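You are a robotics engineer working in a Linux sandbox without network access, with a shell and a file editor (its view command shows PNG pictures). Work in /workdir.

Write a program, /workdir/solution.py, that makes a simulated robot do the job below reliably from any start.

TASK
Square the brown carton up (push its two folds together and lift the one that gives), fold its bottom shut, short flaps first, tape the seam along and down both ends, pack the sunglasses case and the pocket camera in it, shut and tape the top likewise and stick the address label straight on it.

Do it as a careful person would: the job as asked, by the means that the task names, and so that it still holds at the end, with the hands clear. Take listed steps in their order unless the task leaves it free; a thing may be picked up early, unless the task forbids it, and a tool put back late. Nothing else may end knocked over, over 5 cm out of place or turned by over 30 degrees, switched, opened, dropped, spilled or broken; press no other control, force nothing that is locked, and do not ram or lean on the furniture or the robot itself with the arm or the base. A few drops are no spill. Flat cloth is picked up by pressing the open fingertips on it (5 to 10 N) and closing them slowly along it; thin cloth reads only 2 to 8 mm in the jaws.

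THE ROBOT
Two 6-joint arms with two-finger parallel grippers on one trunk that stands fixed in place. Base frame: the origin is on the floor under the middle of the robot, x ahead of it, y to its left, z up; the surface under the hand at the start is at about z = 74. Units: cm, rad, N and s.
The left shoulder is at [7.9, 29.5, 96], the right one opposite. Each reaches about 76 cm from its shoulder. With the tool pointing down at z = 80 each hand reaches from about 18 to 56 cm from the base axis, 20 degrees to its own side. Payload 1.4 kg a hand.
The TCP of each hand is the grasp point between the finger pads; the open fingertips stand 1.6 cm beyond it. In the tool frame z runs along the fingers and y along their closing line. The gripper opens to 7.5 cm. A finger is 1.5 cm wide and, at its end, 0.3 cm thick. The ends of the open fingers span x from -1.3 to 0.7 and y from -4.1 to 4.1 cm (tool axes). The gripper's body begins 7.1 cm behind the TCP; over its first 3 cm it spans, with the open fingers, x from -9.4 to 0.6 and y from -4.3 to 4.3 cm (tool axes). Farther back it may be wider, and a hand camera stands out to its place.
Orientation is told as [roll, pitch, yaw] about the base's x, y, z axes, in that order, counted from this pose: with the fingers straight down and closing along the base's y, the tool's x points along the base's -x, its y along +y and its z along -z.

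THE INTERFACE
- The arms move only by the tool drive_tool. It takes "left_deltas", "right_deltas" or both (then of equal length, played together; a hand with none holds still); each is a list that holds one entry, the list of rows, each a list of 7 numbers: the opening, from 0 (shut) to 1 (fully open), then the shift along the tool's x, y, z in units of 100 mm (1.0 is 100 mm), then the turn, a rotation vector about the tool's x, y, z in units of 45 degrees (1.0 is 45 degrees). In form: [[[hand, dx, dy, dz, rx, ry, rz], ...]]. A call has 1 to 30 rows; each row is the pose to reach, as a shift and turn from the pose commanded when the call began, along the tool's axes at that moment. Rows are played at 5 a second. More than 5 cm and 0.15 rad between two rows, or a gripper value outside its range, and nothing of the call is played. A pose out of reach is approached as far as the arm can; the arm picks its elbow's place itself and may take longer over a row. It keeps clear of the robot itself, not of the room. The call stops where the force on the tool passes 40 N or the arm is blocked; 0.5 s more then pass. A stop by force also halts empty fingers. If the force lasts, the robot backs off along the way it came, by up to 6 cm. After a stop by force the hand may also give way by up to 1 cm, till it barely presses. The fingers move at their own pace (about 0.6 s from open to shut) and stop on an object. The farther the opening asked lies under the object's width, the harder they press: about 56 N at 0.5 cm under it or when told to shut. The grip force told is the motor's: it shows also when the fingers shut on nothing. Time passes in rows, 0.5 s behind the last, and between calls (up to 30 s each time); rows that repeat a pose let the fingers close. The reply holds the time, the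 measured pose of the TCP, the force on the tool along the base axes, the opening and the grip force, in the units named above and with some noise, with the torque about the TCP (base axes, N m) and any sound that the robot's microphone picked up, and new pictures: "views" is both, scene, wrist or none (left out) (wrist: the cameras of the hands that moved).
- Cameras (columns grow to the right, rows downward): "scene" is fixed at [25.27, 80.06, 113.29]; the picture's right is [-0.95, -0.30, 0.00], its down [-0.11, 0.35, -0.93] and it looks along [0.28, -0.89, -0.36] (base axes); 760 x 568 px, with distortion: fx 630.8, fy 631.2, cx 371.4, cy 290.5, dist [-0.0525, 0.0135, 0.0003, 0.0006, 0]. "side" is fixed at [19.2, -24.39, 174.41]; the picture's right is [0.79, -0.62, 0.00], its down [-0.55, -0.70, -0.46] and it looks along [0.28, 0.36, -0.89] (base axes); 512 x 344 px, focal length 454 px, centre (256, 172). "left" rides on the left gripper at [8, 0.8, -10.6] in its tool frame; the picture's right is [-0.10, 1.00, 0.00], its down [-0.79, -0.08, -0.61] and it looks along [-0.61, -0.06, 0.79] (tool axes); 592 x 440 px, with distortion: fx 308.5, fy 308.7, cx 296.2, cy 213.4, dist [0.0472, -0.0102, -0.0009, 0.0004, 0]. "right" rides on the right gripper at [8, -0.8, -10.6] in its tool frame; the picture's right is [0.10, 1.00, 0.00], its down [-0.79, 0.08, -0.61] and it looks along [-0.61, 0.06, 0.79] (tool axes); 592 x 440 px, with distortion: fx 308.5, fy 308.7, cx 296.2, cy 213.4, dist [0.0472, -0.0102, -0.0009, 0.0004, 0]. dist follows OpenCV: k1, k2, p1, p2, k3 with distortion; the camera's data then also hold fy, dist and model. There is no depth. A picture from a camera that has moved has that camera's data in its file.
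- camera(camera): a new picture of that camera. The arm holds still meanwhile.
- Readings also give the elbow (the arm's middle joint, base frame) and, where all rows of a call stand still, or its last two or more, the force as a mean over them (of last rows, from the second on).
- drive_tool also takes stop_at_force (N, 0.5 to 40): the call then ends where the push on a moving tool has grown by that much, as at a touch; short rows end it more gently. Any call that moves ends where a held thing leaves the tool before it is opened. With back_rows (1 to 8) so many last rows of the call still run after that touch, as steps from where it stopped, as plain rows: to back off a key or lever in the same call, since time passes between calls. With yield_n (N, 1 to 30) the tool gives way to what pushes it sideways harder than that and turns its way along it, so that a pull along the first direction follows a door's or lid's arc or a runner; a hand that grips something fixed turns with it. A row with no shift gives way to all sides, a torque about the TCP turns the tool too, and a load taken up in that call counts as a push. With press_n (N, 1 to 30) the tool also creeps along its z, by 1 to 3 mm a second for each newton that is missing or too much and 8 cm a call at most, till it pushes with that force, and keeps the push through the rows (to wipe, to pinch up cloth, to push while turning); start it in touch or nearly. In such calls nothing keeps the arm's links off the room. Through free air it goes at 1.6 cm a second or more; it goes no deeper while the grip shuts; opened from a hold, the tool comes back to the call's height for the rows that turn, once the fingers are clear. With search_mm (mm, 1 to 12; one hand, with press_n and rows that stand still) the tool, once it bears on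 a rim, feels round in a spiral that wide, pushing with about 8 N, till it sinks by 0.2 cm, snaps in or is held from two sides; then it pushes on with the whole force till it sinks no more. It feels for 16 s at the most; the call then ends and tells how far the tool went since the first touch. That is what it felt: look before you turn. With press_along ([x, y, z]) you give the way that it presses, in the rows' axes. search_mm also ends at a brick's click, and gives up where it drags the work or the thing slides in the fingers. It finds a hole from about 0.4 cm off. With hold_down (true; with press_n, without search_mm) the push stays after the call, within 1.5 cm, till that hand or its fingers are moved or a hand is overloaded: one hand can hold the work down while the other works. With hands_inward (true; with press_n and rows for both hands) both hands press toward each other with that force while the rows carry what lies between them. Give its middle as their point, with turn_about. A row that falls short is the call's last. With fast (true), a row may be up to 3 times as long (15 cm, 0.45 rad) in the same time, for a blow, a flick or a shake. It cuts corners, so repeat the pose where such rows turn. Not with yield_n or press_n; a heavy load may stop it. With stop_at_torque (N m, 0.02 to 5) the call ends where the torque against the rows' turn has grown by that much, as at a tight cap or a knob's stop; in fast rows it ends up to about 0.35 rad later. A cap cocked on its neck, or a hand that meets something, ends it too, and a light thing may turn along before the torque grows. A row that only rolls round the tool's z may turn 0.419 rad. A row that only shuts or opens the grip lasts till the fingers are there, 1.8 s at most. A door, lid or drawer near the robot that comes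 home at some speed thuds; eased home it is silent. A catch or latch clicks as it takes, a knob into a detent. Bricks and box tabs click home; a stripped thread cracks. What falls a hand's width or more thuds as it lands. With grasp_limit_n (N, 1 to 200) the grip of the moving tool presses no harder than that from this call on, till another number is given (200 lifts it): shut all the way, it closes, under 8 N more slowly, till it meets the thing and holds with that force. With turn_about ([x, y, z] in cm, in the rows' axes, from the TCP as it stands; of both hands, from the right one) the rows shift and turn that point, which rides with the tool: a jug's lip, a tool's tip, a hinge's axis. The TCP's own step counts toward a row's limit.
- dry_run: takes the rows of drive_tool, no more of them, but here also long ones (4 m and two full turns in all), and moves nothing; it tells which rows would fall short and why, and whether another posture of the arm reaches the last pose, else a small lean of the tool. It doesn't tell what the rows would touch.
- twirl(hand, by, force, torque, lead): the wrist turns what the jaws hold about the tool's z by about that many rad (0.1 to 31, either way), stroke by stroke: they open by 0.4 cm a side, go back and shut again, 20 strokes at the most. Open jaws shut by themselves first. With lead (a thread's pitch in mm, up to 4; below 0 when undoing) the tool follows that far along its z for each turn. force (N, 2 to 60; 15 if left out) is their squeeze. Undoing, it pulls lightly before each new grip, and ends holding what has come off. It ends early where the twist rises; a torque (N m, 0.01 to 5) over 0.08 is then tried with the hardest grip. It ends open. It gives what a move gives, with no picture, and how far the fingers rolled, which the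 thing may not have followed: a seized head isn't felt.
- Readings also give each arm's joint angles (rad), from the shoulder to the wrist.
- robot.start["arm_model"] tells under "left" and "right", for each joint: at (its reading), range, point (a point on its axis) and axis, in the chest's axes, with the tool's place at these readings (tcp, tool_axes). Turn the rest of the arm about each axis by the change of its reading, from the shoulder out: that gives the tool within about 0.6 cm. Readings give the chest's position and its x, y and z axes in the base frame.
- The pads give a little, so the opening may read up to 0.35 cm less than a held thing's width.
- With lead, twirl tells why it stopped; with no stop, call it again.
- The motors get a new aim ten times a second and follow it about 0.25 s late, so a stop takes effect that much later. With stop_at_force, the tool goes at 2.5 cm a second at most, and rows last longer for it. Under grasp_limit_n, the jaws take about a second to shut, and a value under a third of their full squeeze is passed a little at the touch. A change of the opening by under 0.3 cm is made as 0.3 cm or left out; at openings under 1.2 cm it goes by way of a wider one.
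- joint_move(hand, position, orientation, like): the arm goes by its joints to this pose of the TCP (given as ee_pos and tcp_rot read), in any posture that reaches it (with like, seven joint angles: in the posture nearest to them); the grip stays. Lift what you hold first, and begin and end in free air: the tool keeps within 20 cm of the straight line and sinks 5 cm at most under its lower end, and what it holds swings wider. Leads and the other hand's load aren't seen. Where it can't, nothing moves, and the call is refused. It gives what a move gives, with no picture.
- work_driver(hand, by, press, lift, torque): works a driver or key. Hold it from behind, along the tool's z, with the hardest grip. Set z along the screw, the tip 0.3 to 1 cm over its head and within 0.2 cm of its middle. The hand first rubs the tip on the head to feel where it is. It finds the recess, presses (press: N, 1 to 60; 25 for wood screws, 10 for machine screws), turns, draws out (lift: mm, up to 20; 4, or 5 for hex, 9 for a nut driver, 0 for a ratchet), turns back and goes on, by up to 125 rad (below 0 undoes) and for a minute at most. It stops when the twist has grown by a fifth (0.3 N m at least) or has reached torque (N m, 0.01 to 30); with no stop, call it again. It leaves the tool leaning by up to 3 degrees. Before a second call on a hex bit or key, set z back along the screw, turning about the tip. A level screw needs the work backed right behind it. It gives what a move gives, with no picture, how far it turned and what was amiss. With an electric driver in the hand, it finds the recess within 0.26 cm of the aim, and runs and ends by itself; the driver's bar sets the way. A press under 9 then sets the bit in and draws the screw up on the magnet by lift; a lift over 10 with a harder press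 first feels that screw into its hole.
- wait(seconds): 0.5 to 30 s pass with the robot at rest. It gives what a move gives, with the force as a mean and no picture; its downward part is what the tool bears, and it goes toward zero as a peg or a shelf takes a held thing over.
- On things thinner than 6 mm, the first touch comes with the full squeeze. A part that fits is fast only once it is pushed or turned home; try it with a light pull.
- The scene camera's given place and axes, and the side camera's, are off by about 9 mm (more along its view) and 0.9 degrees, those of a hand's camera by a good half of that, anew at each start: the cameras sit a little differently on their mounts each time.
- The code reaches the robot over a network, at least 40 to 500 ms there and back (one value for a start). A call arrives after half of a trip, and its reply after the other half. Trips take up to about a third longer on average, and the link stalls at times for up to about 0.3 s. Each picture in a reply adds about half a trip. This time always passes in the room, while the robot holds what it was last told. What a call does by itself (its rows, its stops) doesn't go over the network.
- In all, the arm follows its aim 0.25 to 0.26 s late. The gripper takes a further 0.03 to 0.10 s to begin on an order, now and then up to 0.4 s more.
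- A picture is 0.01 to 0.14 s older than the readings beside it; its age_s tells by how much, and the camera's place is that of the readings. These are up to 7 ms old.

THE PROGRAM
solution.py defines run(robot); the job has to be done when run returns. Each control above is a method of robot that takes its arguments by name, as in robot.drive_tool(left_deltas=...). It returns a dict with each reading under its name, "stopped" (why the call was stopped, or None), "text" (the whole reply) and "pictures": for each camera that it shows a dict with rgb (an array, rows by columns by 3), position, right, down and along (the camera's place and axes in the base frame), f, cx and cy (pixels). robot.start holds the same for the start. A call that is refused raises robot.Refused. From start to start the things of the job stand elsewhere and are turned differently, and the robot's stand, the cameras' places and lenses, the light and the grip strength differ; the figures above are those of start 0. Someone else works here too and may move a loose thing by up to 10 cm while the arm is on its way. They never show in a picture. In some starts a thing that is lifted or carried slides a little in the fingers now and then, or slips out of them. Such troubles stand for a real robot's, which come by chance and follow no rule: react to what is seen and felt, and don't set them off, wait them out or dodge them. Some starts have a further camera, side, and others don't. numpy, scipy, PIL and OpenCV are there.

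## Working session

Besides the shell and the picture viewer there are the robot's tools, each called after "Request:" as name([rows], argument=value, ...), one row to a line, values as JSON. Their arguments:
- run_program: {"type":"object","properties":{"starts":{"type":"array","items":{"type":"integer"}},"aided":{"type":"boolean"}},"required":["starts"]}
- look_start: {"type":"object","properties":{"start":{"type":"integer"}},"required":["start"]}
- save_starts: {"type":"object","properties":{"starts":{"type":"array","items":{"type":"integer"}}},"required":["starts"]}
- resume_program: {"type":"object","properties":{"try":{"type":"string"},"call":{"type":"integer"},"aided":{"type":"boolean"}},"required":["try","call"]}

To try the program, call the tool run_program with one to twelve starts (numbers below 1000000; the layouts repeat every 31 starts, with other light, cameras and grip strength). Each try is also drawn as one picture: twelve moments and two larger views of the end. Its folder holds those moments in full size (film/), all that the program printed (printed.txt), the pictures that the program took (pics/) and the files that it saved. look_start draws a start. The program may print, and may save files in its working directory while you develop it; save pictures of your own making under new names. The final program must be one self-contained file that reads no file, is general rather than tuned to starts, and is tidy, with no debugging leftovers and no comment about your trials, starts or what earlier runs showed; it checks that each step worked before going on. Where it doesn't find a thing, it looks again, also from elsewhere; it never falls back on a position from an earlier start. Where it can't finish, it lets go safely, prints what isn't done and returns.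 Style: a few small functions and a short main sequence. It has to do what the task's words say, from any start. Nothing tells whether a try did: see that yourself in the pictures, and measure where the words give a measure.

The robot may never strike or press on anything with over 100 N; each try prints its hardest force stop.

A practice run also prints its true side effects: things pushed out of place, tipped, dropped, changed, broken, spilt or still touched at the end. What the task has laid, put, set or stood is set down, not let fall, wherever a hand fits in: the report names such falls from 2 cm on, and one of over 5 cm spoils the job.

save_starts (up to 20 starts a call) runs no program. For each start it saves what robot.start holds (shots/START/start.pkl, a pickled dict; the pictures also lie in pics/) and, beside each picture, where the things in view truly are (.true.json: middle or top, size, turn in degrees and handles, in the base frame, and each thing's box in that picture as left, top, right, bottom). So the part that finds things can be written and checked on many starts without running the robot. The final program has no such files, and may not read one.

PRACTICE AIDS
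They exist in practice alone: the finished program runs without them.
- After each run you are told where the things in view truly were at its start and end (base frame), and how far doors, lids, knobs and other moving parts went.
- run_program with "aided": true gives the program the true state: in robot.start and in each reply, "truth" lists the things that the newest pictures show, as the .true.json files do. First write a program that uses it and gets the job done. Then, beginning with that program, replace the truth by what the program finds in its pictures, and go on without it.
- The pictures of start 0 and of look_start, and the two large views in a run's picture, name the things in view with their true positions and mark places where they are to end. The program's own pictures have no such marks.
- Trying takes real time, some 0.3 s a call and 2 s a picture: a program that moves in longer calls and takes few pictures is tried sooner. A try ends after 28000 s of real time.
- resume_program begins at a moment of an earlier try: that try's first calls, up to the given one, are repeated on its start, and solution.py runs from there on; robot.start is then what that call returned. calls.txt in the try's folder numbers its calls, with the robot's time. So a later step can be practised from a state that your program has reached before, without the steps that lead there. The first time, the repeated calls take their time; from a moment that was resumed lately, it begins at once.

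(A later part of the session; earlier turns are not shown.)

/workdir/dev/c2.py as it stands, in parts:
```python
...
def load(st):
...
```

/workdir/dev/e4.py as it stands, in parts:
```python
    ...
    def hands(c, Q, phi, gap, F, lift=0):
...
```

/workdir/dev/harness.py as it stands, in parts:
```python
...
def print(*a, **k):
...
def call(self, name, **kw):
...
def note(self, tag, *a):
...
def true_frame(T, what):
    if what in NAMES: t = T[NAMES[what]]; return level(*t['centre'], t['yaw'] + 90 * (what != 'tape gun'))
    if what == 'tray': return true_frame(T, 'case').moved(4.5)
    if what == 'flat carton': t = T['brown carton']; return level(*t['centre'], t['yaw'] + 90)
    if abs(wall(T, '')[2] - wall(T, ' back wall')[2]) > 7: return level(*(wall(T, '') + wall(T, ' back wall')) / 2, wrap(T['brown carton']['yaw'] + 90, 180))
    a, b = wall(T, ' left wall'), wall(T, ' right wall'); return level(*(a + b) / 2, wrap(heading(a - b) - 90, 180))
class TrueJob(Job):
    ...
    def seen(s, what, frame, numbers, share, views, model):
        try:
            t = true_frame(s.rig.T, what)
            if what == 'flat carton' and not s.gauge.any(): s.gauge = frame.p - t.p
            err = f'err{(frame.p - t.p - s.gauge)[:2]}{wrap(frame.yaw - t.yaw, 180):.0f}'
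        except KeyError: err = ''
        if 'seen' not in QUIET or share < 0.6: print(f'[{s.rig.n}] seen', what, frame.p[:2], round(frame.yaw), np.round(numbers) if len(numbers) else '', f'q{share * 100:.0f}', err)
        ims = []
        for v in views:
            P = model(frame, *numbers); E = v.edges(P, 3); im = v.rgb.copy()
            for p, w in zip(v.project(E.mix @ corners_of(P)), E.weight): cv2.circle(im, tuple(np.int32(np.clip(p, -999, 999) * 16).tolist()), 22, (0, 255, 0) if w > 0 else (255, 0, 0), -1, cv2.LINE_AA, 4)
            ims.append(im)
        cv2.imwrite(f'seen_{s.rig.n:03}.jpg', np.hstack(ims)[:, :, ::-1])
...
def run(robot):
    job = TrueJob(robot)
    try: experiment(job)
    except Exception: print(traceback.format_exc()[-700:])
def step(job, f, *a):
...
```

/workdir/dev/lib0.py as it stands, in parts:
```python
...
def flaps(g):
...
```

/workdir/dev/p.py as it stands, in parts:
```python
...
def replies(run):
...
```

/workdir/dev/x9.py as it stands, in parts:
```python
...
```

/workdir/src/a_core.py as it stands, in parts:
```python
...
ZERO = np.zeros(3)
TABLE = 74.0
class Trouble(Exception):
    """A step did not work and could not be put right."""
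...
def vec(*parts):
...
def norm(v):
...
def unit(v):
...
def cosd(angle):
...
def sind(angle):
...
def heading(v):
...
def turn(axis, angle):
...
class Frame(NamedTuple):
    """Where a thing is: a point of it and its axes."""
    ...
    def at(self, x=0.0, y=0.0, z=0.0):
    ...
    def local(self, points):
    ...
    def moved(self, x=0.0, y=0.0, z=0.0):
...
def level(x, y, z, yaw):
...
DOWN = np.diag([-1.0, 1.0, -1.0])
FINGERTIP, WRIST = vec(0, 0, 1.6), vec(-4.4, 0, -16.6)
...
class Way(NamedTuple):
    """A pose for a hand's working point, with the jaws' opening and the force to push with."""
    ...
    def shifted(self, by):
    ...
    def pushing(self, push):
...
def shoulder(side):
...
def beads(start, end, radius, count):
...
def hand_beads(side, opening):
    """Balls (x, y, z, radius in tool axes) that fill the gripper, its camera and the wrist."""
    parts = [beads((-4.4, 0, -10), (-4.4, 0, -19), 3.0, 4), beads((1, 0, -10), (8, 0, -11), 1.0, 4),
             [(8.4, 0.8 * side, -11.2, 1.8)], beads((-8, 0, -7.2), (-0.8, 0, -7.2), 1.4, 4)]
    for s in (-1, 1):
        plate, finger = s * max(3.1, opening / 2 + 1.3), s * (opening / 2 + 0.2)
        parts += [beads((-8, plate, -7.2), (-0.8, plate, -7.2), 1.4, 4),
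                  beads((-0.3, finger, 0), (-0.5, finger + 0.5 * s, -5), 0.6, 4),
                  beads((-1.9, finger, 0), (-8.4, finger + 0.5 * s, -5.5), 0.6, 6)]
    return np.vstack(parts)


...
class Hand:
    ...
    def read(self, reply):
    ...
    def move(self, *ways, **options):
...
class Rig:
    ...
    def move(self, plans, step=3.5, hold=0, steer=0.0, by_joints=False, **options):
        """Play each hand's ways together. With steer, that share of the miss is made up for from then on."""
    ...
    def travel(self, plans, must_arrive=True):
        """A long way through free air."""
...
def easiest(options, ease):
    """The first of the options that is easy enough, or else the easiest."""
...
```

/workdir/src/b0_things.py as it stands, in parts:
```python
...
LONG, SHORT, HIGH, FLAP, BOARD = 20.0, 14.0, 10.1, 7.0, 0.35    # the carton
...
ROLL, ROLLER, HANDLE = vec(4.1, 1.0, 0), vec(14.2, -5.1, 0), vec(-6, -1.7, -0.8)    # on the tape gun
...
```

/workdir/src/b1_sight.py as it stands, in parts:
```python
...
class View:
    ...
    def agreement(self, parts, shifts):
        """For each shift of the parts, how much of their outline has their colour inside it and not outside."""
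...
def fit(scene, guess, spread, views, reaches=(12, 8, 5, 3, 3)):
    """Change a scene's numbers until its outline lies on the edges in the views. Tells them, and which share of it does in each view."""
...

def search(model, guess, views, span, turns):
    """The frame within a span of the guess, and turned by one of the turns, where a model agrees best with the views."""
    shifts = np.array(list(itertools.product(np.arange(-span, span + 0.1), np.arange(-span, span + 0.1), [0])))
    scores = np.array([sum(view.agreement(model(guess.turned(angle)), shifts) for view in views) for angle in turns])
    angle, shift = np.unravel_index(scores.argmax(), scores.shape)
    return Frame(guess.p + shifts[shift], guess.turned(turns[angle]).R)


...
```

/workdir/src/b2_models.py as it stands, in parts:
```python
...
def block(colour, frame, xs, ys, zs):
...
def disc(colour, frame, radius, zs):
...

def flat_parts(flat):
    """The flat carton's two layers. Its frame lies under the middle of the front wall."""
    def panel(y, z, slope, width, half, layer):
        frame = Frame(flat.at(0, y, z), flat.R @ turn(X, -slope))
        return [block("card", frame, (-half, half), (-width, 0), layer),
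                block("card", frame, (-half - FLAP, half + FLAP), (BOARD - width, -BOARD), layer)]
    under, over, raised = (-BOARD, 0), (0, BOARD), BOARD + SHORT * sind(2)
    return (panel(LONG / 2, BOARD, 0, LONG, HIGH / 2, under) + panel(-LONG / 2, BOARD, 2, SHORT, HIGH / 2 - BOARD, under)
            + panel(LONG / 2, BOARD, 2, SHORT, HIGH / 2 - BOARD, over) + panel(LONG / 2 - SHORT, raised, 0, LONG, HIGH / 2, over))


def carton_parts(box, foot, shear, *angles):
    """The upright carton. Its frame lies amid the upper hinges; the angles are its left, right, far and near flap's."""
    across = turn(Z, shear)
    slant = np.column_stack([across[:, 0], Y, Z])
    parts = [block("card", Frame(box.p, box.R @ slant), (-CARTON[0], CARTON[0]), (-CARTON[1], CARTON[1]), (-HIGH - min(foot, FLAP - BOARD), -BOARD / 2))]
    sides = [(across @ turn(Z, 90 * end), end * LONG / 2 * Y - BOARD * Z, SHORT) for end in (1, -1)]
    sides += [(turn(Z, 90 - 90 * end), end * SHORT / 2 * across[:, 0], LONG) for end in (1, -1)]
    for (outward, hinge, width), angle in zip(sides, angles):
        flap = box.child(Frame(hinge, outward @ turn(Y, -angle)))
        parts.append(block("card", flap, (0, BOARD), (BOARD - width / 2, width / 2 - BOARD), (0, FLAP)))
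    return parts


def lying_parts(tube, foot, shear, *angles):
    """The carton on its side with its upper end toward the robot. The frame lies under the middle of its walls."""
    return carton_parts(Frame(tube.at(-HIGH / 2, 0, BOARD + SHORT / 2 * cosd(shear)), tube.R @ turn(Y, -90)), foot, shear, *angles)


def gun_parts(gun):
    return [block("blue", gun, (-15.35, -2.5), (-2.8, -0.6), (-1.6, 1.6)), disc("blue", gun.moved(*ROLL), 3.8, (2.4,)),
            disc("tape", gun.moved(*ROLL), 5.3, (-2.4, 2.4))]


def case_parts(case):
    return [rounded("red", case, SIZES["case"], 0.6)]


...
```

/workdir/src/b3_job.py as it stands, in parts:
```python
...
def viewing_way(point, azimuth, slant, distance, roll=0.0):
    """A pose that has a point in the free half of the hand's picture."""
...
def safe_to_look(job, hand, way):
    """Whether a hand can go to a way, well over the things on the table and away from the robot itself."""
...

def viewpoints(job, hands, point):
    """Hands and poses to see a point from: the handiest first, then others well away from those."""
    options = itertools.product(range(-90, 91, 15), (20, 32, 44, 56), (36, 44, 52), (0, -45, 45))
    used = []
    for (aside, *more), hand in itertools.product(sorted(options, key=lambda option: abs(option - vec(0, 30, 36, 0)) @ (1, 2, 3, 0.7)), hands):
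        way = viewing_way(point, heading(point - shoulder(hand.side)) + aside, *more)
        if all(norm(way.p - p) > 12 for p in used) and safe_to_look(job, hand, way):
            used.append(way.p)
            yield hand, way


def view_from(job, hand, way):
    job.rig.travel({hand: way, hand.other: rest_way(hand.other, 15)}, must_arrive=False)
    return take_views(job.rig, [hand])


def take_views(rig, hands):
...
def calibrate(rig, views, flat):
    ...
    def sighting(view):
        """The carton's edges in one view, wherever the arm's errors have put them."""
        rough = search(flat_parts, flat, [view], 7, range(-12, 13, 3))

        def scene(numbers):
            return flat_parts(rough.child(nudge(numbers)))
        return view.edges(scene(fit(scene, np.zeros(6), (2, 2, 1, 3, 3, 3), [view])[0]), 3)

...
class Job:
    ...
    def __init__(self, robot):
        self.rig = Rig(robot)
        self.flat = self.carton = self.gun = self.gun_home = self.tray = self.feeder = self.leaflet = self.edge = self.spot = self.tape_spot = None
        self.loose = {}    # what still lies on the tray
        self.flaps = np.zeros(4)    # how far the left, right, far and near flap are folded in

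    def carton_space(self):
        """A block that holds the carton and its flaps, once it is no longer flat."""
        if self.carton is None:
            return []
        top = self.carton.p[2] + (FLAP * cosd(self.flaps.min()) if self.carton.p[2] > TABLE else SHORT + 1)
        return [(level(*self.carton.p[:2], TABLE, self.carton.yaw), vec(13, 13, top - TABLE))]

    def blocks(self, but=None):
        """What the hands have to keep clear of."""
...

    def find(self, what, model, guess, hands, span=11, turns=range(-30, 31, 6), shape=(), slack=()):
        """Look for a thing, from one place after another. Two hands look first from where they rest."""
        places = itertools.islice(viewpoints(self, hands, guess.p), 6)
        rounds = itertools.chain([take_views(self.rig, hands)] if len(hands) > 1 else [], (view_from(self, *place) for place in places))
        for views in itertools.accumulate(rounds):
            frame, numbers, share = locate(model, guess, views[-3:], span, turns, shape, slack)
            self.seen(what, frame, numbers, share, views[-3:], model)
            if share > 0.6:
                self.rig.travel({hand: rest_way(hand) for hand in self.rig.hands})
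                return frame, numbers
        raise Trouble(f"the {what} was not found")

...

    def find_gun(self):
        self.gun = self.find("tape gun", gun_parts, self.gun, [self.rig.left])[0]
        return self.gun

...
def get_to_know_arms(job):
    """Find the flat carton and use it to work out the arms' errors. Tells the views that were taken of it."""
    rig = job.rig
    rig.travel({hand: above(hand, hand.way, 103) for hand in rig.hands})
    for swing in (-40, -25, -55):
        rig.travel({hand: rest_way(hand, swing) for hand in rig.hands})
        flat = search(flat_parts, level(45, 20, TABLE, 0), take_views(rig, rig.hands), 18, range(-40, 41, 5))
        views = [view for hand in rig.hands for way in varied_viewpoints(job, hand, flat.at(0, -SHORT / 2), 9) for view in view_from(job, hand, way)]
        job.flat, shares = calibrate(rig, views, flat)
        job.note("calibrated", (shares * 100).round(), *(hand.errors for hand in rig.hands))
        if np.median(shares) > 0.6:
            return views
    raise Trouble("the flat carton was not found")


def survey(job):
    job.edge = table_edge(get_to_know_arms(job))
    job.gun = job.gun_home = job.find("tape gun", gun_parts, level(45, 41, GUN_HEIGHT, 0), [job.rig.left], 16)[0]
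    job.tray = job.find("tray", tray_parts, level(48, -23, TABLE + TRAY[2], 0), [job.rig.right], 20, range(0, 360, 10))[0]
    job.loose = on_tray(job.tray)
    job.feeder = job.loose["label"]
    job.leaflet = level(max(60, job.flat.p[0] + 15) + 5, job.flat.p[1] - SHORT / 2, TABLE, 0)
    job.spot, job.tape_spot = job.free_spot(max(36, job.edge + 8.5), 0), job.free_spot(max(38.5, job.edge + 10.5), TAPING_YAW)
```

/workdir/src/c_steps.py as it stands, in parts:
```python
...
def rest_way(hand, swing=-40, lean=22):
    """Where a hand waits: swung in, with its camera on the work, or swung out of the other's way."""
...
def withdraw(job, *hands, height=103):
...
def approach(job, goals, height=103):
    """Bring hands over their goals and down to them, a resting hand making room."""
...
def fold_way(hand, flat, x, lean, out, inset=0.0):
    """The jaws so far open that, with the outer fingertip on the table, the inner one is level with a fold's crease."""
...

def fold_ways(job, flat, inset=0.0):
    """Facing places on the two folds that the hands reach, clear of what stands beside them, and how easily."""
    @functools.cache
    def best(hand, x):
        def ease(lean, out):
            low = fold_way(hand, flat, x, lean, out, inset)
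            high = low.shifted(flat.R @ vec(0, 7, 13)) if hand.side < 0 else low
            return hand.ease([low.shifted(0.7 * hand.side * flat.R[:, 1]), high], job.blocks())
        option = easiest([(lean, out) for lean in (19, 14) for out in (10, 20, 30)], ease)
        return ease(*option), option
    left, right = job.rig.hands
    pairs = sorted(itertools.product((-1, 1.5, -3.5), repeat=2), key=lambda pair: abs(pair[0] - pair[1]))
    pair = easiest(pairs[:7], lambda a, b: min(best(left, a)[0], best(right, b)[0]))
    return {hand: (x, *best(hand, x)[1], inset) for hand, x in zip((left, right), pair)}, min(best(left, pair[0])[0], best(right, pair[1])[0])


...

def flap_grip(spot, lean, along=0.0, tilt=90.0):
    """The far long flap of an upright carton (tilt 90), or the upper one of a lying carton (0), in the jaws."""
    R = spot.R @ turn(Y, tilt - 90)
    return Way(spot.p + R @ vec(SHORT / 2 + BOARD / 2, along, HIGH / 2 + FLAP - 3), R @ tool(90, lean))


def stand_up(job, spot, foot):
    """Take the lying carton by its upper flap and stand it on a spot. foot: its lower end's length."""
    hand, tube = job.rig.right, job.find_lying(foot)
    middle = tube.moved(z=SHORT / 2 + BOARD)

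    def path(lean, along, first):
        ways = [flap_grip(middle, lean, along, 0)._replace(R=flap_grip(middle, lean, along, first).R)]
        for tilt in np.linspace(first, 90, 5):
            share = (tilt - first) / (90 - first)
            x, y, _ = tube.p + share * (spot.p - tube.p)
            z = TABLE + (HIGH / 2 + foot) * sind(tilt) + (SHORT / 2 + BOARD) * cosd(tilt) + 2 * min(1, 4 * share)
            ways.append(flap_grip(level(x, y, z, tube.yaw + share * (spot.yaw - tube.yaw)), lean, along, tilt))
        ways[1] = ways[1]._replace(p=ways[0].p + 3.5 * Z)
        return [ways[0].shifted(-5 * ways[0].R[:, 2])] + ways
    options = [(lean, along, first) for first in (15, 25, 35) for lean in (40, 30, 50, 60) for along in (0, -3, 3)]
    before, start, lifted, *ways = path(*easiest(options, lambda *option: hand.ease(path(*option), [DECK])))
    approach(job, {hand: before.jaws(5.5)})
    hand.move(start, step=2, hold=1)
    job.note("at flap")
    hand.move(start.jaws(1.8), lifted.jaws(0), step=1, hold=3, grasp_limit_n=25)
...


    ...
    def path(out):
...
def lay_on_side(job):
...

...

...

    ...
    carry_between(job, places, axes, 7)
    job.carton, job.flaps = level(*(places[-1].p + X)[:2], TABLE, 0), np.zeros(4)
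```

```bash
cd /workdir && dev/o 170 | grep -v calibr
```

```text
# 064_start14
[62] seen tape gun [48. 36.2] -4 q51 err[-0.8 0. ]-1
[65] seen tape gun [48.1 36.3] -4 q49 err[-0.7 0.1]-1
[68] seen tape gun [48.1 36.2] -4 q57 err[-0.7 0. ]-1
[71] seen tape gun [48.1 36.1] -4 q56 err[-0.7 -0.1]-1
[74] seen tape gun [48. 36.1] -3 q61 err[-0.8 -0.1]-0
[78] seen tray [54.2 -18.7] -3 q74 err[-0.6 -0.3]0
[79] == survey C[51.9,15.9,74.2]y-91t0 lw=2
[82] seen flat carton [51.7 15.5] -1 q100 err[0. 0.]-0
[82] room -1.07 -0.02 [-3. 1.9 0. ] 0 C[51.9,15.9,74.2]y-91t0 lw=2
[92] seen flat carton [49.8 17.1] -1 q100 err[0. 0.]-0
[97] push 0 9 0.66 L[45.3 26.4 75.1]e[0.3 0.4 0.1] R[44.3 -7. 74.8]e[-0. -0.3 -0. ] C[50.2,17.6,74.2]y-92t0 lw=2
[98] push 10 14 11.45 L[43.4 22.3 74.9]e[2.3 4.5 0.3] R[44. 0.3 80.3]e[0.3 -7.4 -3.6] C[50.3,13.5,74.2]y-90t0 lw=2
[104] seen flat carton [50.1 13.1] 0 q91 err[0. -0.]-0
[104] room -1.44 0.07 [-6. 6. 0.] 0.31 C[50.3,13.5,74.2]y-90t0 lw=2
[114] seen flat carton [45.8 18.5] -1 q80 err[-0.1 0.4]-0
[124] seen flat carton [45.7 18.7] -2 q80 err[-0.1 0.4]0
[124] room -0.06 1 [-5.9 -2.2 0. ] 0 C[46.0,18.7,74.2]y-92t0 lw=2
[134] seen flat carton [41. 16.7] -4 q89 err[-0.2 0.2]-1
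[139] push 0 9 1.27 L[38.8 24.4 74.8]e[0.6 1.2 0.1] R[34.6 -9.4 74.8]e[-0.1 0. -0.2] C[40.8,15.3,74.2]y-92t0 lw=2
[140] push 10 14 1.67 L[38.7 24.2 74.9]e[0.7 1.4 0.1] R[34.3 -9.1 76. ]e[0.2 -0. 0.4] C[40.7,15.3,74.5]y-93t2 lw=2
[141] push 10 24 2.36 L[38.5 23.9 74.9]e[0.9 1.7 0. ] R[34.3 -8.7 76.3]e[0.2 -0.4 0.1] C[40.6,15.3,74.5]y-93t2 lw=2
[142] push 20 24 2.35 L[38.5 23.9 74.9]e[0.9 1.7 -0. ] R[33.7 -8.5 77.9]e[0.9 -0. 0.8] C[40.4,15.3,75.0]y-94t5 lw=2
[143] push 28 20 2.12 L[38.5 24.1 75. ]e[0.8 1.5 -0.1] R[33.2 -8.4 79.1]e[1.4 0.6 1.3] C[40.3,15.4,75.4]y-95t7 lw=2
[144] push 40 13 1.73 L[38.7 24.4 75. ]e[0.7 1.2 -0.1] R[33.1 -8.2 80.8]e[1.6 1.9 1.9] C[40.3,15.5,75.9]y-95t10 lw=2
[145] push 4 3 0.93 L[38.9 25. 74.8]e[0.5 0.6 0.1] R[34.5 -9.1 75.2]e[0.1 -0.2 -0.2] C[40.7,15.7,74.2]y-93t0 lw=2
[151] seen flat carton [40.2 15.6] -4 q93 err[-0.3 0.2]-1
[151] room 1 1 [0. 0. 0.] 0 C[40.7,15.7,74.2]y-93t0 lw=2
[156] push 0 9 0.6 L[36.6 24.5 74.5]e[0.1 0.6 -0. ] R[33.8 -10.4 74.8]e[-0. 0. -0.2] C[40.5,14.1,74.2]y-91t0 lw=2
[157] push 10 14 0.96 L[36.5 24.3 74.5]e[0.2 0.8 -0. ] R[33.5 -10.2 76.1]e[0.3 -0. 0.4] C[40.4,14.0,74.5]y-92t2 lw=2
[158] push 10 26 1.75 L[36.4 24. 74.6]e[0.3 1.1 -0.1] R[33.3 -9.7 76.3]e[0.5 -0.5 0.1] C[40.4,14.0,74.2]y-92t0 lw=7 rbf=1
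[159] push 20 26 1.97 L[36.4 24. 74.6]e[0.3 1.1 -0.1] R[33. -9.3 78.2]e[0.8 -0.3 0.4] C[40.5,13.9,74.2]y-93t0 lw=16 rbf=1
[160] push 28 20 2.1 L[36.5 24.3 74.5]e[0.2 0.8 -0. ] R[33.4 -8.6 80.2]e[0.5 -0.2 0.2] C[41.4,13.8,74.2]y-95t0 lw=25 rbf=1
[161] push 40 13 2.43 L[36.5 24.5 74.5]e[0.1 0.6 -0. ] R[33.5 -7.7 82.3]e[0.5 0.4 0.4] C[41.5,13.7,74.2]y-95t0 lw=35 rbf=2
[162] push 52 9 3.6 L[36.6 24.6 74.5]e[0.1 0.5 0. ] R[34. -5.6 84.7]e[0.1 0.3 -0.1] C[41.6,13.7,74.2]y-94t0 lw=50 rbf=2
[163] push 66 6 6.9 L[36.6 24.7 74.5]e[0.1 0.5 0. ] R[34.8 -0.9 87.5]e[-0.4 -1.6 -1.2] C[41.7,13.6,74.3]y-93t1 lw=75 rbf=2
[164] push 72 5 8.01 L[36.1 23.8 74.9]e[0.6 0.4 0.6] R[34.8 -0.6 87.8]e[-0.5 -1.6 -1. ] C[41.4,12.7,74.5]y-92t2 lw=80 rbf=2
[165] push 80 4 9.08 L[35.9 20. 75.1]e[0.4 0.1 0.4] R[34.7 -3.3 87.8]e[-0.5 -1.1 -0.5] C[41.2,9.0,74.6]y-92t2 lw=85 rbf=-1
[166] push 88 3 9.19 L[35.9 15.9 75.2]e[0.1 -0.7 0.3] R[34.4 -7.4 87.7]e[-0.4 -0.2 -0.3] C[41.1,4.9,74.6]y-93t2 lw=85 rbf=-1
[168] STOP stopped in row 7 (right hand): the held thing left the tool; the commanded pose is now the measured one []
[168] crease 100 L[35.8 15. 75.6]e[0.2 0.1 -0.1] R[35.4 -1.2 88.5]e[0. 0. 0.] C[41.7,4.5,74.6]y-89t2 lw=105
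[169] crease 112 L[36.1 15.6 75.4]e[-0.1 -0.4 0.1] R[34.8 0.6 86.9]e[0.1 -0.7 -0.8] C[41.7,4.4,74.4]y-92t2 fbf=2 lw=114
[170] crease 125 L[36.3 15.8 75.2]e[-0.3 -0.7 0.3] R[34.6 2.1 84.6]e[0.4 0.3 0.2] C[41.5,2.2,75.2]y-93t6 fbf=3 lw=135
[171] crease 135 L[36.9 17.1 74.6]e[-0.9 -1.9 0.9] R[35.3 3.2 84.2]e[-0.1 0.9 -0.7] C[42.3,3.1,75.1]y-93t6 fbf=5 lw=135 rbf=-1
[173] crease 138 L[37. 17.2 74.4]e[-1. -2.1 1.1] R[35.3 3.4 84. ]e[-0.1 1.2 -1. ] C[42.4,3.1,75.1]y-93t6 fbf=5 lw=135 rbf=-2
[177] == square_up C[37.2,-4.1,84.3]y116t99 bbf=-1 fbf=1 lw=81 rbf=-1
[180] seen carton [31.6 4.2] 26 [5. -7. -1. -2. -2.] q43 err[-2.2 2.2]-1
[183] seen carton [41.1 0.3] 21 [-1. 7. -2. -6. 7.] q38 err[7.3 -1.6]-6
[186] seen carton [41. 12.6] -41 [1. 0. 0. 1. 0.] q24 err[7.2 10.3]-66
[189] seen carton [48.9 14. ] 29 [3. 7. 1. 0. 2.] q54 err[15.1 11.7]4
[193] seen carton [48.6 14.6] 30 [-3. -5. 4. -6. 2.] q56 err[14.8 12.4]5
[196] seen carton [36.6 -2.3] 24 [-2. -6. 11. -9. -2.] q59 err[2.8 -4.5]-1
[199] seen carton [36.7 -2.3] 25 [-2. -9. 10. -9. 1.] q57 err[2.9 -4.5]-0
in find_lying return self.find_carton(lying_parts, foot) ~~~~~~~~~~~~~~~~^^^^^^^^^^^^^^^^^^^ File "solution.py", line 811, in find_carton self.carton, shape = self.find("
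# 064_start29
[62] seen tape gun [42.9 43.5] 0 q56 err[-0. -0.3]0
[65] seen tape gun [42.9 43.4] 0 q58 err[-0. -0.4]0
[68] seen tape gun [42.9 43.4] 0 q66 err[0. -0.4]0
[72] seen tray [40.5 -23.4] 14 q44 err[-1.3 -1.1]-1
[75] seen tray [40.4 -23.2] 14 q54 err[-1.3 -0.9]-1
[78] seen tray [40.5 -23.3] 14 q51 err[-1.3 -0.9]-1
^^^^ File "solution.py", line 1680, in experiment step(job, f, *[eval(x, globals(), dict(job=job)) for x in a]) ~~~~^^^^^^^^^^^^^^^^^^^^^^^^^^^^^^^^^^^^^^^^^^^^^^^^^^^^^^
```

```bash
cd /workdir && cat > dev/tr <<'E'
#!/usr/bin/env python3
# tr run n0 n1 : per-call readings and carton truth
import sys,glob,pickle,numpy as np
np.set_printoptions(precision=1,suppress=True)
run=sorted(glob.glob('/workdir/runs/'+sys.argv[1]+'*'))[-1]; f=open(run+'/replies.pkl','rb'); T={}
while True:
    try: n,r=pickle.load(f)
    except EOFError: break
    T.update({t['name']:t for t in r.get('truth') or []})
    if int(sys.argv[2])<=n<=int(sys.argv[3]) and 'left_ee_pos' in r:
        c=T.get('brown carton',{}); o=[''.join(w[0] for w in k.split()[2:])+f"={t['now']:.0f}" for k,t in sorted(T.items()) if 'now' in t and abs(t['now'])>.5 and k.split()[2:] not in (['back','wall'],['right','wall'])]
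        print(n,f"t{r['clock']:.0f}",*[f"{h[0].upper()}{np.array(r[h+'_ee_pos'])}F{np.array(r[h+'_contact_force']).round().astype(int)}w{r[h+'_gripper_width']:.1f}" for h in ('left','right')],c.get('centre'),c.get('yaw'),c.get('tilt'),*o,*[(T[k]['centre'],T[k]['yaw'],T[k].get('tilt')) for k in sys.argv[4:]],r.get('heard') or '',(r.get('stopped') or '')[:70])
E
chmod +x dev/tr; dev/tr 064_start14 94 98; dev/tr 064_start14 166 177; tail -1 runs/064_start29/out.txt | tail -c 400; ls runs/064_start14/film
```

```text
94 t165 L[46.9 29.4 78.6]F[1 0 0]w1.3 R[45.6 -8.5 79.1]F[-1  0  0]w1.8 [50.0, 17.4, 74.2] -91.0 0 lw=2  
95 t168 L[46.4 29.2 77. ]F[-3  2 15]w1.3 R[45.  -8.9 77.3]F[-5 -3 14]w1.8 [50.0, 17.4, 74.2] -91.0 0 lw=2  
96 t173 L[45.8 27.3 76.7]F[1 3 3]w1.3 R[44.  -7.2 76.6]F[-1 -3  0]w1.8 [50.2, 17.6, 74.2] -92.0 0 lw=2  
97 t175 L[45.5 26.9 76.6]F[0 8 6]w1.3 R[44.  -6.9 76.6]F[ -2 -10   4]w1.8 [50.2, 17.6, 74.2] -92.0 0 lw=2  
98 t178 L[43.6 22.9 76.3]F[1 6 0]w1.3 R[43.4 -0.1 82. ]F[0 0 0]w1.8 [50.3, 13.5, 74.2] -90.0 0 lw=2  
166 t324 L[36.2 16.1 76.7]F[0 5 0]w1.1 R[33.8 -7.2 89.5]F[-1 -3  4]w1.7 [41.1, 4.9, 74.6] -93.0 2 lw=85 rbf=-1  
167 t325 L[36.3 16.2 76.6]F[-2  1  0]w0.0 R[33.8 -7.2 89.5]F[ 0 -1  2]w1.8 [41.0, 4.5, 74.2] -92.0 0 lw=84 rbf=-1  
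168 t328 L[36.5 16.3 76.6]F[-1  1  0]w0.0 R[34.7 -1.5 90.2]F[ 0 -1  1]w0.0 [41.7, 4.5, 74.6] -89.0 2 lw=105  stopped in row 7 (right hand): the held thing left the tool; the comma
169 t329 L[36.7 16.9 76.5]F[ 1  2 -1]w0.0 R[34.1  0.4 88.7]F[-3 -3  2]w0.0 [41.7, 4.4, 74.4] -92.0 2 fbf=2 lw=114  
170 t331 L[36.9 17.1 76.3]F[ 2  4 -1]w0.0 R[33.9  2.  86.4]F[-3 -6  4]w0.0 [41.5, 2.2, 75.2] -93.0 6 fbf=3 lw=135  
171 t332 L[37.5 18.3 75.7]F[ 2  8 -5]w0.0 R[34.5  3.2 86. ]F[ -6 -10  13]w0.0 [42.3, 3.1, 75.1] -93.0 6 fbf=5 lw=135 rbf=-1  
172 t333 L[37.5 18.4 75.6]F[ 3  9 -4]w0.0 R[34.5  3.3 85.8]F[ -8 -17  19]w0.0 [42.3, 3.1, 75.1] -93.0 6 fbf=5 lw=135 rbf=-2  
173 t354 L[37.6 18.4 75.6]F[ 2  9 -4]w0.0 R[34.5  3.3 85.8]F[ -5 -15  18]w0.0 [42.4, 3.1, 75.1] -93.0 6 fbf=5 lw=135 rbf=-2  
174 t357 L[36.6 20.  78.1]F[-1  0  2]w0.0 R[33.9 -8.7 89.9]F[ 1  0 -1]w0.0 [40.8, 0.9, 74.4] -90.0 1 fbf=1 lw=91 rbf=-7  
175 t359 L[36.8 21.5 88.6]F[ 0  0 -1]w0.0 R[33.9 -8.7 89.9]F[0 0 0]w0.0 [40.7, 0.9, 74.4] -90.0 1 fbf=1 lw=91 rbf=-7  
176 t361 L[ 36.4  21.1 103.5]F[ 0 -1  0]w0.0 R[ 33.8  -8.9 104.1]F[ 0  0 -2]w0.0 [40.2, -12.4, 82.7] -70.0 58 bbf=-1 fbf=1 lw=88 rbf=-1  
177 t363 L[ 22.7  15.3 107.9]F[ 0 -1  0]w7.5 R[ 22.4 -15.7 108.2]F[-1 -1 -1]w7.5 [37.2, -4.1, 84.3] 116.0 99 bbf=-1 fbf=1 lw=81 rbf=-1  
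 ~^^^^^^^^^ File "solution.py", line 857, in survey job.tray = job.find("tray", tray_parts, level(48, -23, TABLE + TRAY[2], 0), [job.rig.right], 20, range(0, 360, 10))[0] ~~~~~~~~^^^^^^^^^^^^^^^^^^^^^^^^^^^^^^^^^^^^^^^^^^^^^^^^^^^^^^^^^^^^^^^^^^^^^^^^^^^^^^^^^^^^^^^^^^^^^^^^ File "solution.py", line 804, in find raise Trouble(f"the {what} was not found") <run_path>.Trouble: the tray was not found
00_0s.png
01_23s.png
02_39s.png
03_64s.png
04_88s.png
05_112s.png
06_144s.png
07_173s.png
08_218s.png
09_272s.png
10_321s.png
11_396s.png
```

```bash
cd /workdir && python3 - <<'E'
import cv2,numpy as np
a=cv2.imread('runs/064_start29/seen_078.jpg'); b=cv2.imread('runs/064_start14/seen_068.jpg')
cv2.imwrite('tmp/m.png',cv2.resize(np.vstack([a,b]),None,fx=.85,fy=.85,interpolation=cv2.INTER_AREA))
E
```

```text
(no output)
```

View /workdir/tmp/m.png

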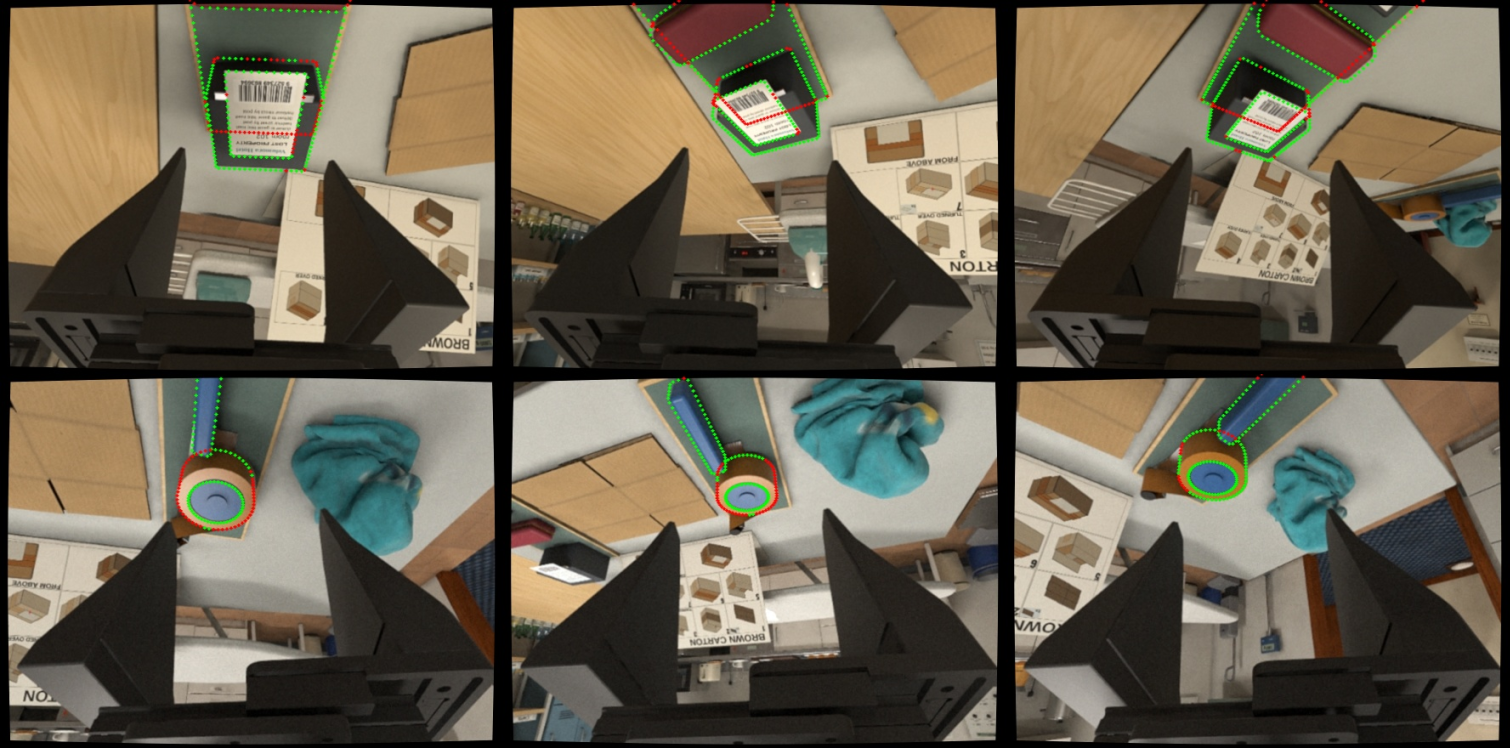

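```bash
cd /workdir && python3 - <<'E'
p='src/b2_models.py'; s=open(p).read()
a=s.index('def flat_parts'); b=s.index('def carton_parts')
s=s[:a]+'''def tube_parts(tube, angle=2, foot=FLAP):
    """The carton lying on its front wall, opened by an angle. Its frame is under that wall's middle; foot is its far end's length."""
    def panel(y, z, slope, width, half, layer):
        frame = Frame(tube.at(0, y, z), tube.R @ turn(X, -slope))
        return [block("card", frame, (-half, half), (-width, 0), layer),
                block("card", frame, (-half - FLAP, half + foot), (BOARD - width, -BOARD), layer)]
    under, over = (-BOARD, 0), (0, BOARD)
    bottom = [block("card", tube, (HIGH / 2,), (-LONG / 2, LONG / 2), (0, SHORT))] if foot < FLAP else []
    return (panel(LONG / 2, BOARD, 0, LONG, HIGH / 2, under) + panel(-LONG / 2, BOARD, angle, SHORT, HIGH / 2 - BOARD, under)
            + panel(LONG / 2, BOARD, angle, SHORT, HIGH / 2 - BOARD, over)
            + panel(LONG / 2 - SHORT * cosd(angle), BOARD + SHORT * sind(angle), 0, LONG, HIGH / 2, over) + bottom)


'''+s[b:]
a=s.index('def lying_parts'); b=s.index('def case_parts')
s=s[:a]+'''def gun_parts(gun):
    """The tape gun's handle and hub."""
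    return [block("blue", gun, (-15.35, -2.5), (-2.8, -0.6), (-1.6, 1.6)), disc("blue", gun.moved(*ROLL), 3.8, (2.4,))]


'''+s[b:]
open(p,'w').write(s)

p='src/b1_sight.py'; s=open(p).read()
a=s.index('def search')
s=s[:a]+'''def search(model, guess, views, span, turns, shapes=((),)):
    """The frame within a span of the guess, turned by one of the turns, and the shape with which a model agrees best with the views."""
    shifts = np.array(list(itertools.product(np.arange(-span, span + 0.1), np.arange(-span, span + 0.1), [0])))
    options = list(itertools.product(map(guess.turned, turns), shapes))
    scores = np.array([sum(view.agreement(model(frame, *shape), shifts) for view in views) for frame, shape in options])
    option, shift = np.unravel_index(scores.argmax(), scores.shape)
    frame, shape = options[option]
    return Frame(frame.p + shifts[shift], frame.R), shape


def locate(model, guess, views, span=11, turns=range(-30, 31, 6), shapes=((),), slack=()):
    """Where a thing stands level near a guess, its shape's numbers, and how much of its outline the best view shows there."""
    def place(numbers):
        return level(*numbers[:2], guess.p[2], numbers[2])
    rough, shape = search(model, guess, views, span, turns, shapes)
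    numbers, shares = fit(lambda numbers: model(place(numbers), *numbers[3:]), np.r_[rough.p[:2], rough.yaw, shape], np.r_[1, 1, 3, slack], views)
    return place(numbers), numbers[3:], shares.max()
'''
open(p,'w').write(s)

p='src/b3_job.py'; s=open(p).read()
s=s.replace('flat_parts','tube_parts').replace('7, range(-12, 13, 3))','7, range(-12, 13, 3))[0]').replace('18, range(-40, 41, 5))','18, range(-40, 41, 5))[0]')
a=s.index('def viewpoints'); b=s.index('def view_from')
s=s[:a]+'''def next_viewpoint(job, hands, point, views):
    """The handiest hand and pose to see a point from, well away from where the views were taken."""
    options = itertools.product(range(-120, 121, 15), (20, 32, 44, 56), (36, 44, 52), (0, -45, 45))
    for (aside, *more), hand in itertools.product(sorted(options, key=lambda option: abs(option - vec(0, 30, 44, 0)) @ (1, 2, 2, 0.7)), hands):
        way = viewing_way(point, heading(point - shoulder(hand.side)) + aside, *more)
        if all(norm(way.p - view.reading.at(*FINGERTIP)) > 9 for view in views[-3:]) and safe_to_look(job, hand, way):
            return hand, way
    return hands[0], rest_way(hands[0], -10)


'''+s[b:]
a=s.index('    def find(self'); b=s.index('    def find_gun')
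s=s[:a]+'''    def find(self, what, model, guess, hands, enough=0.6, **options):
        """Look for a thing, from one place after another. Two hands look first from where they rest."""
        views, aim = [], guess
        for _ in range(7):
            views += view_from(self, *next_viewpoint(self, hands, aim.p, views)) if views or len(hands) == 1 else take_views(self.rig, hands)
            frame, shape, share = locate(model, guess, views[-3:], **options)
            self.seen(what, frame, shape, share, views[-3:], model)
            if share > enough:
                self.rig.travel({hand: rest_way(hand) for hand in self.rig.hands})
                return frame, shape
            aim = frame if share > 0.35 else guess
        raise Trouble(f"the {what} was not found")

    def find_lying(self, angles, foot=FLAP):
        """Where the carton lies, and how far it is open: about one of the angles."""
        self.carton, (self.opened,) = self.find("lying carton", functools.partial(tube_parts, foot=foot), self.carton, self.rig.hands,
                                                shapes=[(angle,) for angle in angles], slack=(3,))
        return self.carton

    def find_upright(self):
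        foot = self.carton.p[2] - TABLE - HIGH
        self.carton, _ = self.find("carton", lambda box, *shape: carton_parts(box, foot, *shape), self.carton, self.rig.hands,
                                   shapes=[(0, *self.flaps)], slack=(4, 6, 6, 6, 6))
        return self.carton

'''+s[b:]
s=s.replace("self.flat = self.carton = self.gun","self.carton = self.gun").replace("        self.flaps = np.zeros(4) ","        self.opened = 2.0    # the angle between the carton's walls\n        self.flaps = np.zeros(4) ")
s=s.replace('"""A block that holds the carton and its flaps, once it is no longer flat."""','"""A block that holds the carton and its flaps."""').replace("else SHORT + 1)","else SHORT * sind(self.opened) + 1)")
s=s.replace("job.flat, shares","job.carton, shares").replace("job.flat.p","job.carton.p")
s=s.replace("[job.rig.left], 16)","[job.rig.left], span=16)").replace("[job.rig.right], 20, range(0, 360, 10))","[job.rig.right], 0.5, span=20, turns=range(0, 360, 10))")
open(p,'w').write(s)

p='src/a_core.py'; s=open(p).read()
s=s.replace("beads((-0.3, finger, 0), (-0.5, finger + 0.5 * s, -5), 0.6, 4),","beads((-0.3, finger, 0), (-0.5, finger + 0.5 * s, -5), 0.6, 4), [(0, finger, 1.3, 0.2)],")
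open(p,'w').write(s)

p='src/c_steps.py'; s=open(p).read()
a=s.index('def fold_ways'); b=s.index('def flap_grip')
s=s[:a]+'''def fold_path(angle):
    """How far the right fingertip has gone with its fold when the carton is open by an angle."""
    return 13.3 * vec(0, 1 - cosd(angle), max(0, sind(angle) - 0.035))


def fold_ways(job, flat):
    """Places on the two folds for the hands, and how easily they get there, clear of what stands beside the carton."""
    def ease(hand, way):
        high = way.shifted(flat.R @ fold_path(60)) if hand.side < 0 else way
        return hand.ease([way.shifted(0.9 * hand.side * flat.R[:, 1]), high], job.blocks())
    ways = {hand: easiest([(fold_way(hand, flat, 0, lean, 10),) for lean in ((19, 14) if hand.side > 0 else (19,))], functools.partial(ease, hand))[0]
            for hand in job.rig.hands}
    return ways, min(itertools.starmap(ease, ways.items()))


def make_room(job):
    """Slide the flat carton, if need be, to where both hands get at its folds."""
    flat = job.carton

    def ease(place):
        return min(fold_ways(job, place)[1], (place.p[0] - job.edge - 6 - 17 * abs(sind(place.yaw))) / 2, (25 - abs(place.yaw)) / 10)

    def pressing(hand, x, out):
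        return [fold_way(hand, place, x, 19, out, 5).shifted(0.7 * Z) for place in (flat, goal)]
    shifts = sorted(itertools.product(range(-14, 5, 2), range(-7, 8), (0, 0.5, 1)), key=lambda shift: norm(shift * vec(1, 1, flat.yaw / 4)))
    goal, = easiest([(level(*flat.p + vec(dx, dy, 0), flat.yaw * (1 - share)),) for dx, dy, share in shifts], ease)
    job.note("room", ease(flat), ease(goal), goal.p - flat.p, goal.yaw - flat.yaw)
    if ease(goal) < ease(flat) + 0.4:
        return
    paths = {hand: easiest([(pressing(hand, x, out),) for x in (0, -3) for out in (10, 20, 30)], hand.ease)[0] for hand in job.rig.hands}
    approach(job, {hand: start.shifted(2.5 * Z) for hand, (start, _) in paths.items()}, 92)
    for k in (0, 1, 1):
        job.rig.move({hand: path[k].pushing(-5 * Z) for hand, path in paths.items()}, step=0.7, hold=2, steer=0.8 * k)
    job.rig.move({hand: end.shifted(2.5 * Z) for hand, (_, end) in paths.items()}, step=1.5)
    withdraw(job, *job.rig.hands)
    job.carton = goal
    job.find_lying([2])


def meet_folds(job):
    """Come down beside the folds and slide in against them. Tells the ways there, unless a finger has landed on something."""
    rig, tube = job.rig, job.carton
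    across, ways = tube.R[:, 1], fold_ways(job, tube)[0]
    ways[rig.right] = ways[rig.right].shifted(tube.R @ fold_path(job.opened) * (job.opened > 6))
    approach(job, {hand: way.shifted(1.1 * hand.side * across + 2.5 * Z) for hand, way in ways.items()}, 92)
    for gap, inward in ((1.1, 0), (0, 4)):
        rig.move({hand: way.shifted(gap * hand.side * across).pushing(-4 * Z - inward * hand.side * across) for hand, way in ways.items()}, step=0.5, hold=2)
        job.note("meet")
        if any(hand.p[2] > way.p[2] + 0.55 for hand, way in ways.items()):
            return None
    if abs(norm(rig.left.p - rig.right.p) - norm(ways[rig.left].p - ways[rig.right].p)) < 1.5:
        return [way._replace(p=hand.p) for hand, way in ways.items()]


def foot_way(job, tube):
    """The left fingertips at the foot of the left wall, leaning well away from it, and how easily they get there."""
    def ease(way):
        return job.rig.left.ease([way, way.shifted(2 * tube.R[:, 1])], job.blocks())
    way, = easiest([(Way(tube.at(0, LONG / 2 + 0.6, 0.7), tube.R @ turn(Y, -out) @ turn(X, -48) @ DOWN, 0),) for out in (0, 10, 20)], ease)
    return way, ease(way)


def open_fold(job, low, fold, force):
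    """Push the folds together, lift the right one, and slide the opened carton away from the tape gun. Tells whether it gave."""
    rig, left, right, tube = job.rig, job.rig.left, job.rig.right, job.carton
    fold = fold.shifted(-tube.R @ fold_path(job.opened) * (job.opened > 6))

    def push(angle, newtons, slide=0.0):
        """Tells how much nearer the fingertips are than on the flat carton."""
        foot, top = low.shifted(tube.R @ vec(0, -slide, min(slide, 0.5))), fold.shifted(tube.R @ (fold_path(angle) - slide * Y))
        line = newtons * unit(top.p - foot.p)
        rig.move({left: foot.pushing(line * (1, 1, 0) - (0 if slide else 4) * Z), right: top.pushing(-line)}, step=0.7, hold=1)
        job.note("push", angle, newtons, norm(low.p - fold.p) - norm(left.p - right.p))
        return norm(low.p - fold.p) - norm(left.p - right.p)
    steps = [(0, 9, 0, 2.5), (10, 14, 0, 3), (10, force, 0, 4), (20, force, 0, 4), (28, 20, 0, 4), (40, 13, 2, 4.5), (52, 9, 3, 7)]
    for angle, newtons, least, most in steps:
        if angle > job.opened - 6 and not least - 1 * (least == 0) < push(angle, newtons) < most and not MOCK:
            push(job.opened, 3)
            return False
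    slide, = easiest([(slide,) for slide in range(11)], lambda slide: foot_way(job, tube.moved(y=-slide))[1])
    for step in ((66, 6), (72, 5, 0.1 * slide), (80, 4, 0.5 * slide), (86, 3, slide)):
        push(*step)
    job.carton = tube.moved(y=tube.local(left.p)[1] - LONG / 2 - low.grip / 2)
    return True


def crease_walls(job):
    """Bend the opened walls past square, so that they spring back to it."""
    rig, left, right, tube = job.rig, job.rig.left, job.rig.right, job.carton
    foot, R = foot_way(job, tube)[0].pushing(-3 * tube.R[:, 1]), turn(tube.R[:, 0], 12) @ right.way.R

    def wall(angle, force):
        slope = turn(X, -angle)
        return Way(tube.at(0, -LONG / 2, BOARD) + tube.R @ slope @ vec(0, -12, -0.4), R, 0, force * tube.R @ slope @ Z)
    left.move(foot)
    for angle in (86, 100, 112, 122, 128):
        right.move(wall(angle, angle / 25), step=1, hold=1, steer=0.5)
        job.note("crease", angle)
    rig.call("wait", seconds=20)
    rig.move({right: [wall(110, 0), wall(90, 0), wall(80, 0).shifted(tube.R @ vec(0, -4.5, 1))],
              left: [foot, foot, foot.pushing(ZERO).shifted(tube.R @ vec(0, 3, 2))]}, step=1.2)
    job.note("released")


def square_up(job):
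    job.find_lying([2])
    for force in (24, 26, 28, 28, 30, 30):
        if job.opened < 6:
            make_room(job)
        ways = meet_folds(job)
        if ways and open_fold(job, *ways, force):
            crease_walls(job)
        job.rig.move({hand: hand.way.pushing(ZERO).shifted(3 * Z + hand.side * job.carton.R[:, 1]) for hand in job.rig.hands}, step=1.5)
        withdraw(job, *job.rig.hands)
        job.opened = 82
        job.find_lying([2, 14, 30, 46, 64, 82])
        if job.opened > 70:
            return
    raise Trouble("the carton did not open")


'''+s[b:]
s=s.replace('''    hand, tube = job.rig.right, job.find_lying(foot)
    middle = tube.moved(z=SHORT / 2 + BOARD)
''','''    hand, tube = job.rig.right, job.carton
    middle = tube.moved(0, -SHORT * cosd(job.opened), SHORT * (sind(job.opened) - 0.5) + BOARD)
''').replace("x, y, _ = tube.p + share * (spot.p - tube.p)","x, y, _ = middle.p + share * (spot.p - middle.p)")
s=s.replace('''    job.carton, job.flaps = level(*(places[-1].p + X)[:2], TABLE, 0), np.zeros(4)''','''    job.carton, job.flaps = level(*(places[-1].p + X)[:2], TABLE, 0), np.zeros(4)
    job.find_lying([90], 0.5)''')
open(p,'w').write(s)
p='dev/harness.py'; s=open(p).read()
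s=s.replace("if what == 'flat carton': t","if what == 'lying carton': t").replace("what == 'flat carton' and","what == 'lying carton' and")
s=s.replace("traceback.format_exc()[-700:]","' | '.join(traceback.format_exc().split('\\n')[-7:][::-1])")
open(p,'w').write(s)
p='dev/mock'; s=open(p).read()
s=s.replace("job.flat=","job.carton=").replace("return guess,np.zeros(5)","return guess,k.get('shapes',[()])[-1]")
a=s.index("        v=list("); b=s.index("    job.rig.travel({h:M['rest_way'](h) for")
s=s[:a]+"        h,w=M['next_viewpoint'](job,hands,guess.p,[]); job.rig.travel({h:w,h.other:M['rest_way'](h.other,15)})\n"+s[b:]
open(p,'w').write(s)
E
U=3 dev/mk x9.py && time TAGS=room dev/mock | sort -n | cut -c1-150 | awk '/room [0-9-]/{printf "%s; ", $0; next}1' | sed 's/room//g; s/  */ /g'
```

```text
calls 48 seconds 93.2
crease_walls r.reach 4 4:-10.6@1002 23:-8.5@1002 13:-1.2@1002 10:0.2@1002
push r.reach 3 4:-2.8@977 23:-2.1@977 18:2.1@977
square_up l.things 1 25:-0.2@1018
stand_up r.deck 6 3:-0.4@1049 6:-0.3@1049 15:-0.1@1049 22:-0.1@1050 5:0.2@1049
4 -1.7 1.0 [-4. -3. 0.] -6.0; 5 0.2 1.0 [-2. 1. 0.] 0.0; 6 -0.6 1.0 [-8. 0. 0.] 0.0; 7 0.2 1.0 [-2. 1. 0.] 1.1; 12 -0.5 1.0 [-4. 0. 0.] -1.0; 13 -2.6 1.0 [-4. 0. 0.] -18.0; 14 -1.6 0.2 [-14. 3. 0.] 1.0; 15 0.9 1.0 [ 0. -1. 0.] 0.0; 20 -0.6 1.0 [-2. -2. 0.] 0.0; 21 -1.0 1.0 [-2. -3. 0.] -5.0; 22 0.6 1.0 [0. 0. 0.] 9.5; 23 -2.7 1.0 [-4. -4. 0.] -10.0; 24 1.0 1.0 [0. 0. 0.] 1.5; 25 -0.7 1.0 [-4. 2. 0.] 0.0; 26 -0.0 1.0 [-2. 1. 0.] 0.0; 27 0.8 1.0 [ 0. -1. 0.] 0.0; 
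real	0m35.667s
user	1m3.370s
sys	0m0.549s
```

```bash
cd /workdir && python3 - <<'E'
p='src/c_steps.py'; s=open(p).read()
s=s.replace('''def open_fold(job, low''','''def wall_way(tube, angle, force=0.0):
    """The right fingertips on the right wall, near its upper end."""
    slope = tube.R @ turn(X, -angle)
    return Way(tube.at(0, -LONG / 2, BOARD) + slope @ vec(0, -12, -0.4), tube.R @ turn(Y, -12) @ turn(X, 31) @ DOWN, 0, force * slope @ Z)


def open_fold(job, low''')
s=s.replace('''    slide, = easiest([(slide,) for slide in range(11)], lambda slide: foot_way(job, tube.moved(y=-slide))[1])
''','''    slide, _ = easiest([(slide, tube.moved(y=-slide)) for slide in range(13)],
                       lambda _, place: min(foot_way(job, place)[1], right.ease([wall_way(place, angle) for angle in (90, 110, 128)])))
''')
s=s.replace("((66, 6), (72, 5, 0.1 * slide), (80, 4, 0.5 * slide), (86, 3, slide))","((64, 6, 0.1 * slide), (72, 5, 0.5 * slide), (78, 4, slide), (84, 3, slide))")
a=s.index('    foot, R = foot_way'); b=s.index('    left.move(foot)')
s=s[:a]+'''    foot, wall = foot_way(job, tube)[0].pushing(-3 * tube.R[:, 1]), functools.partial(wall_way, tube)
'''+s[b:]
s=s.replace("[wall(110, 0), wall(90, 0), wall(80, 0).shifted","[wall(110), wall(90), wall(80).shifted")
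open(p,'w').write(s)
E
U=3 dev/mk x9.py && dev/mock | cut -c1-150
```

```text
calls 48 seconds 93.2
stand_up r.deck 6 3:-0.4@1052 6:-0.3@1052 15:-0.1@1052 22:-0.1@1053 5:0.2@1052
square_up l.things 1 25:-0.2@1021
```

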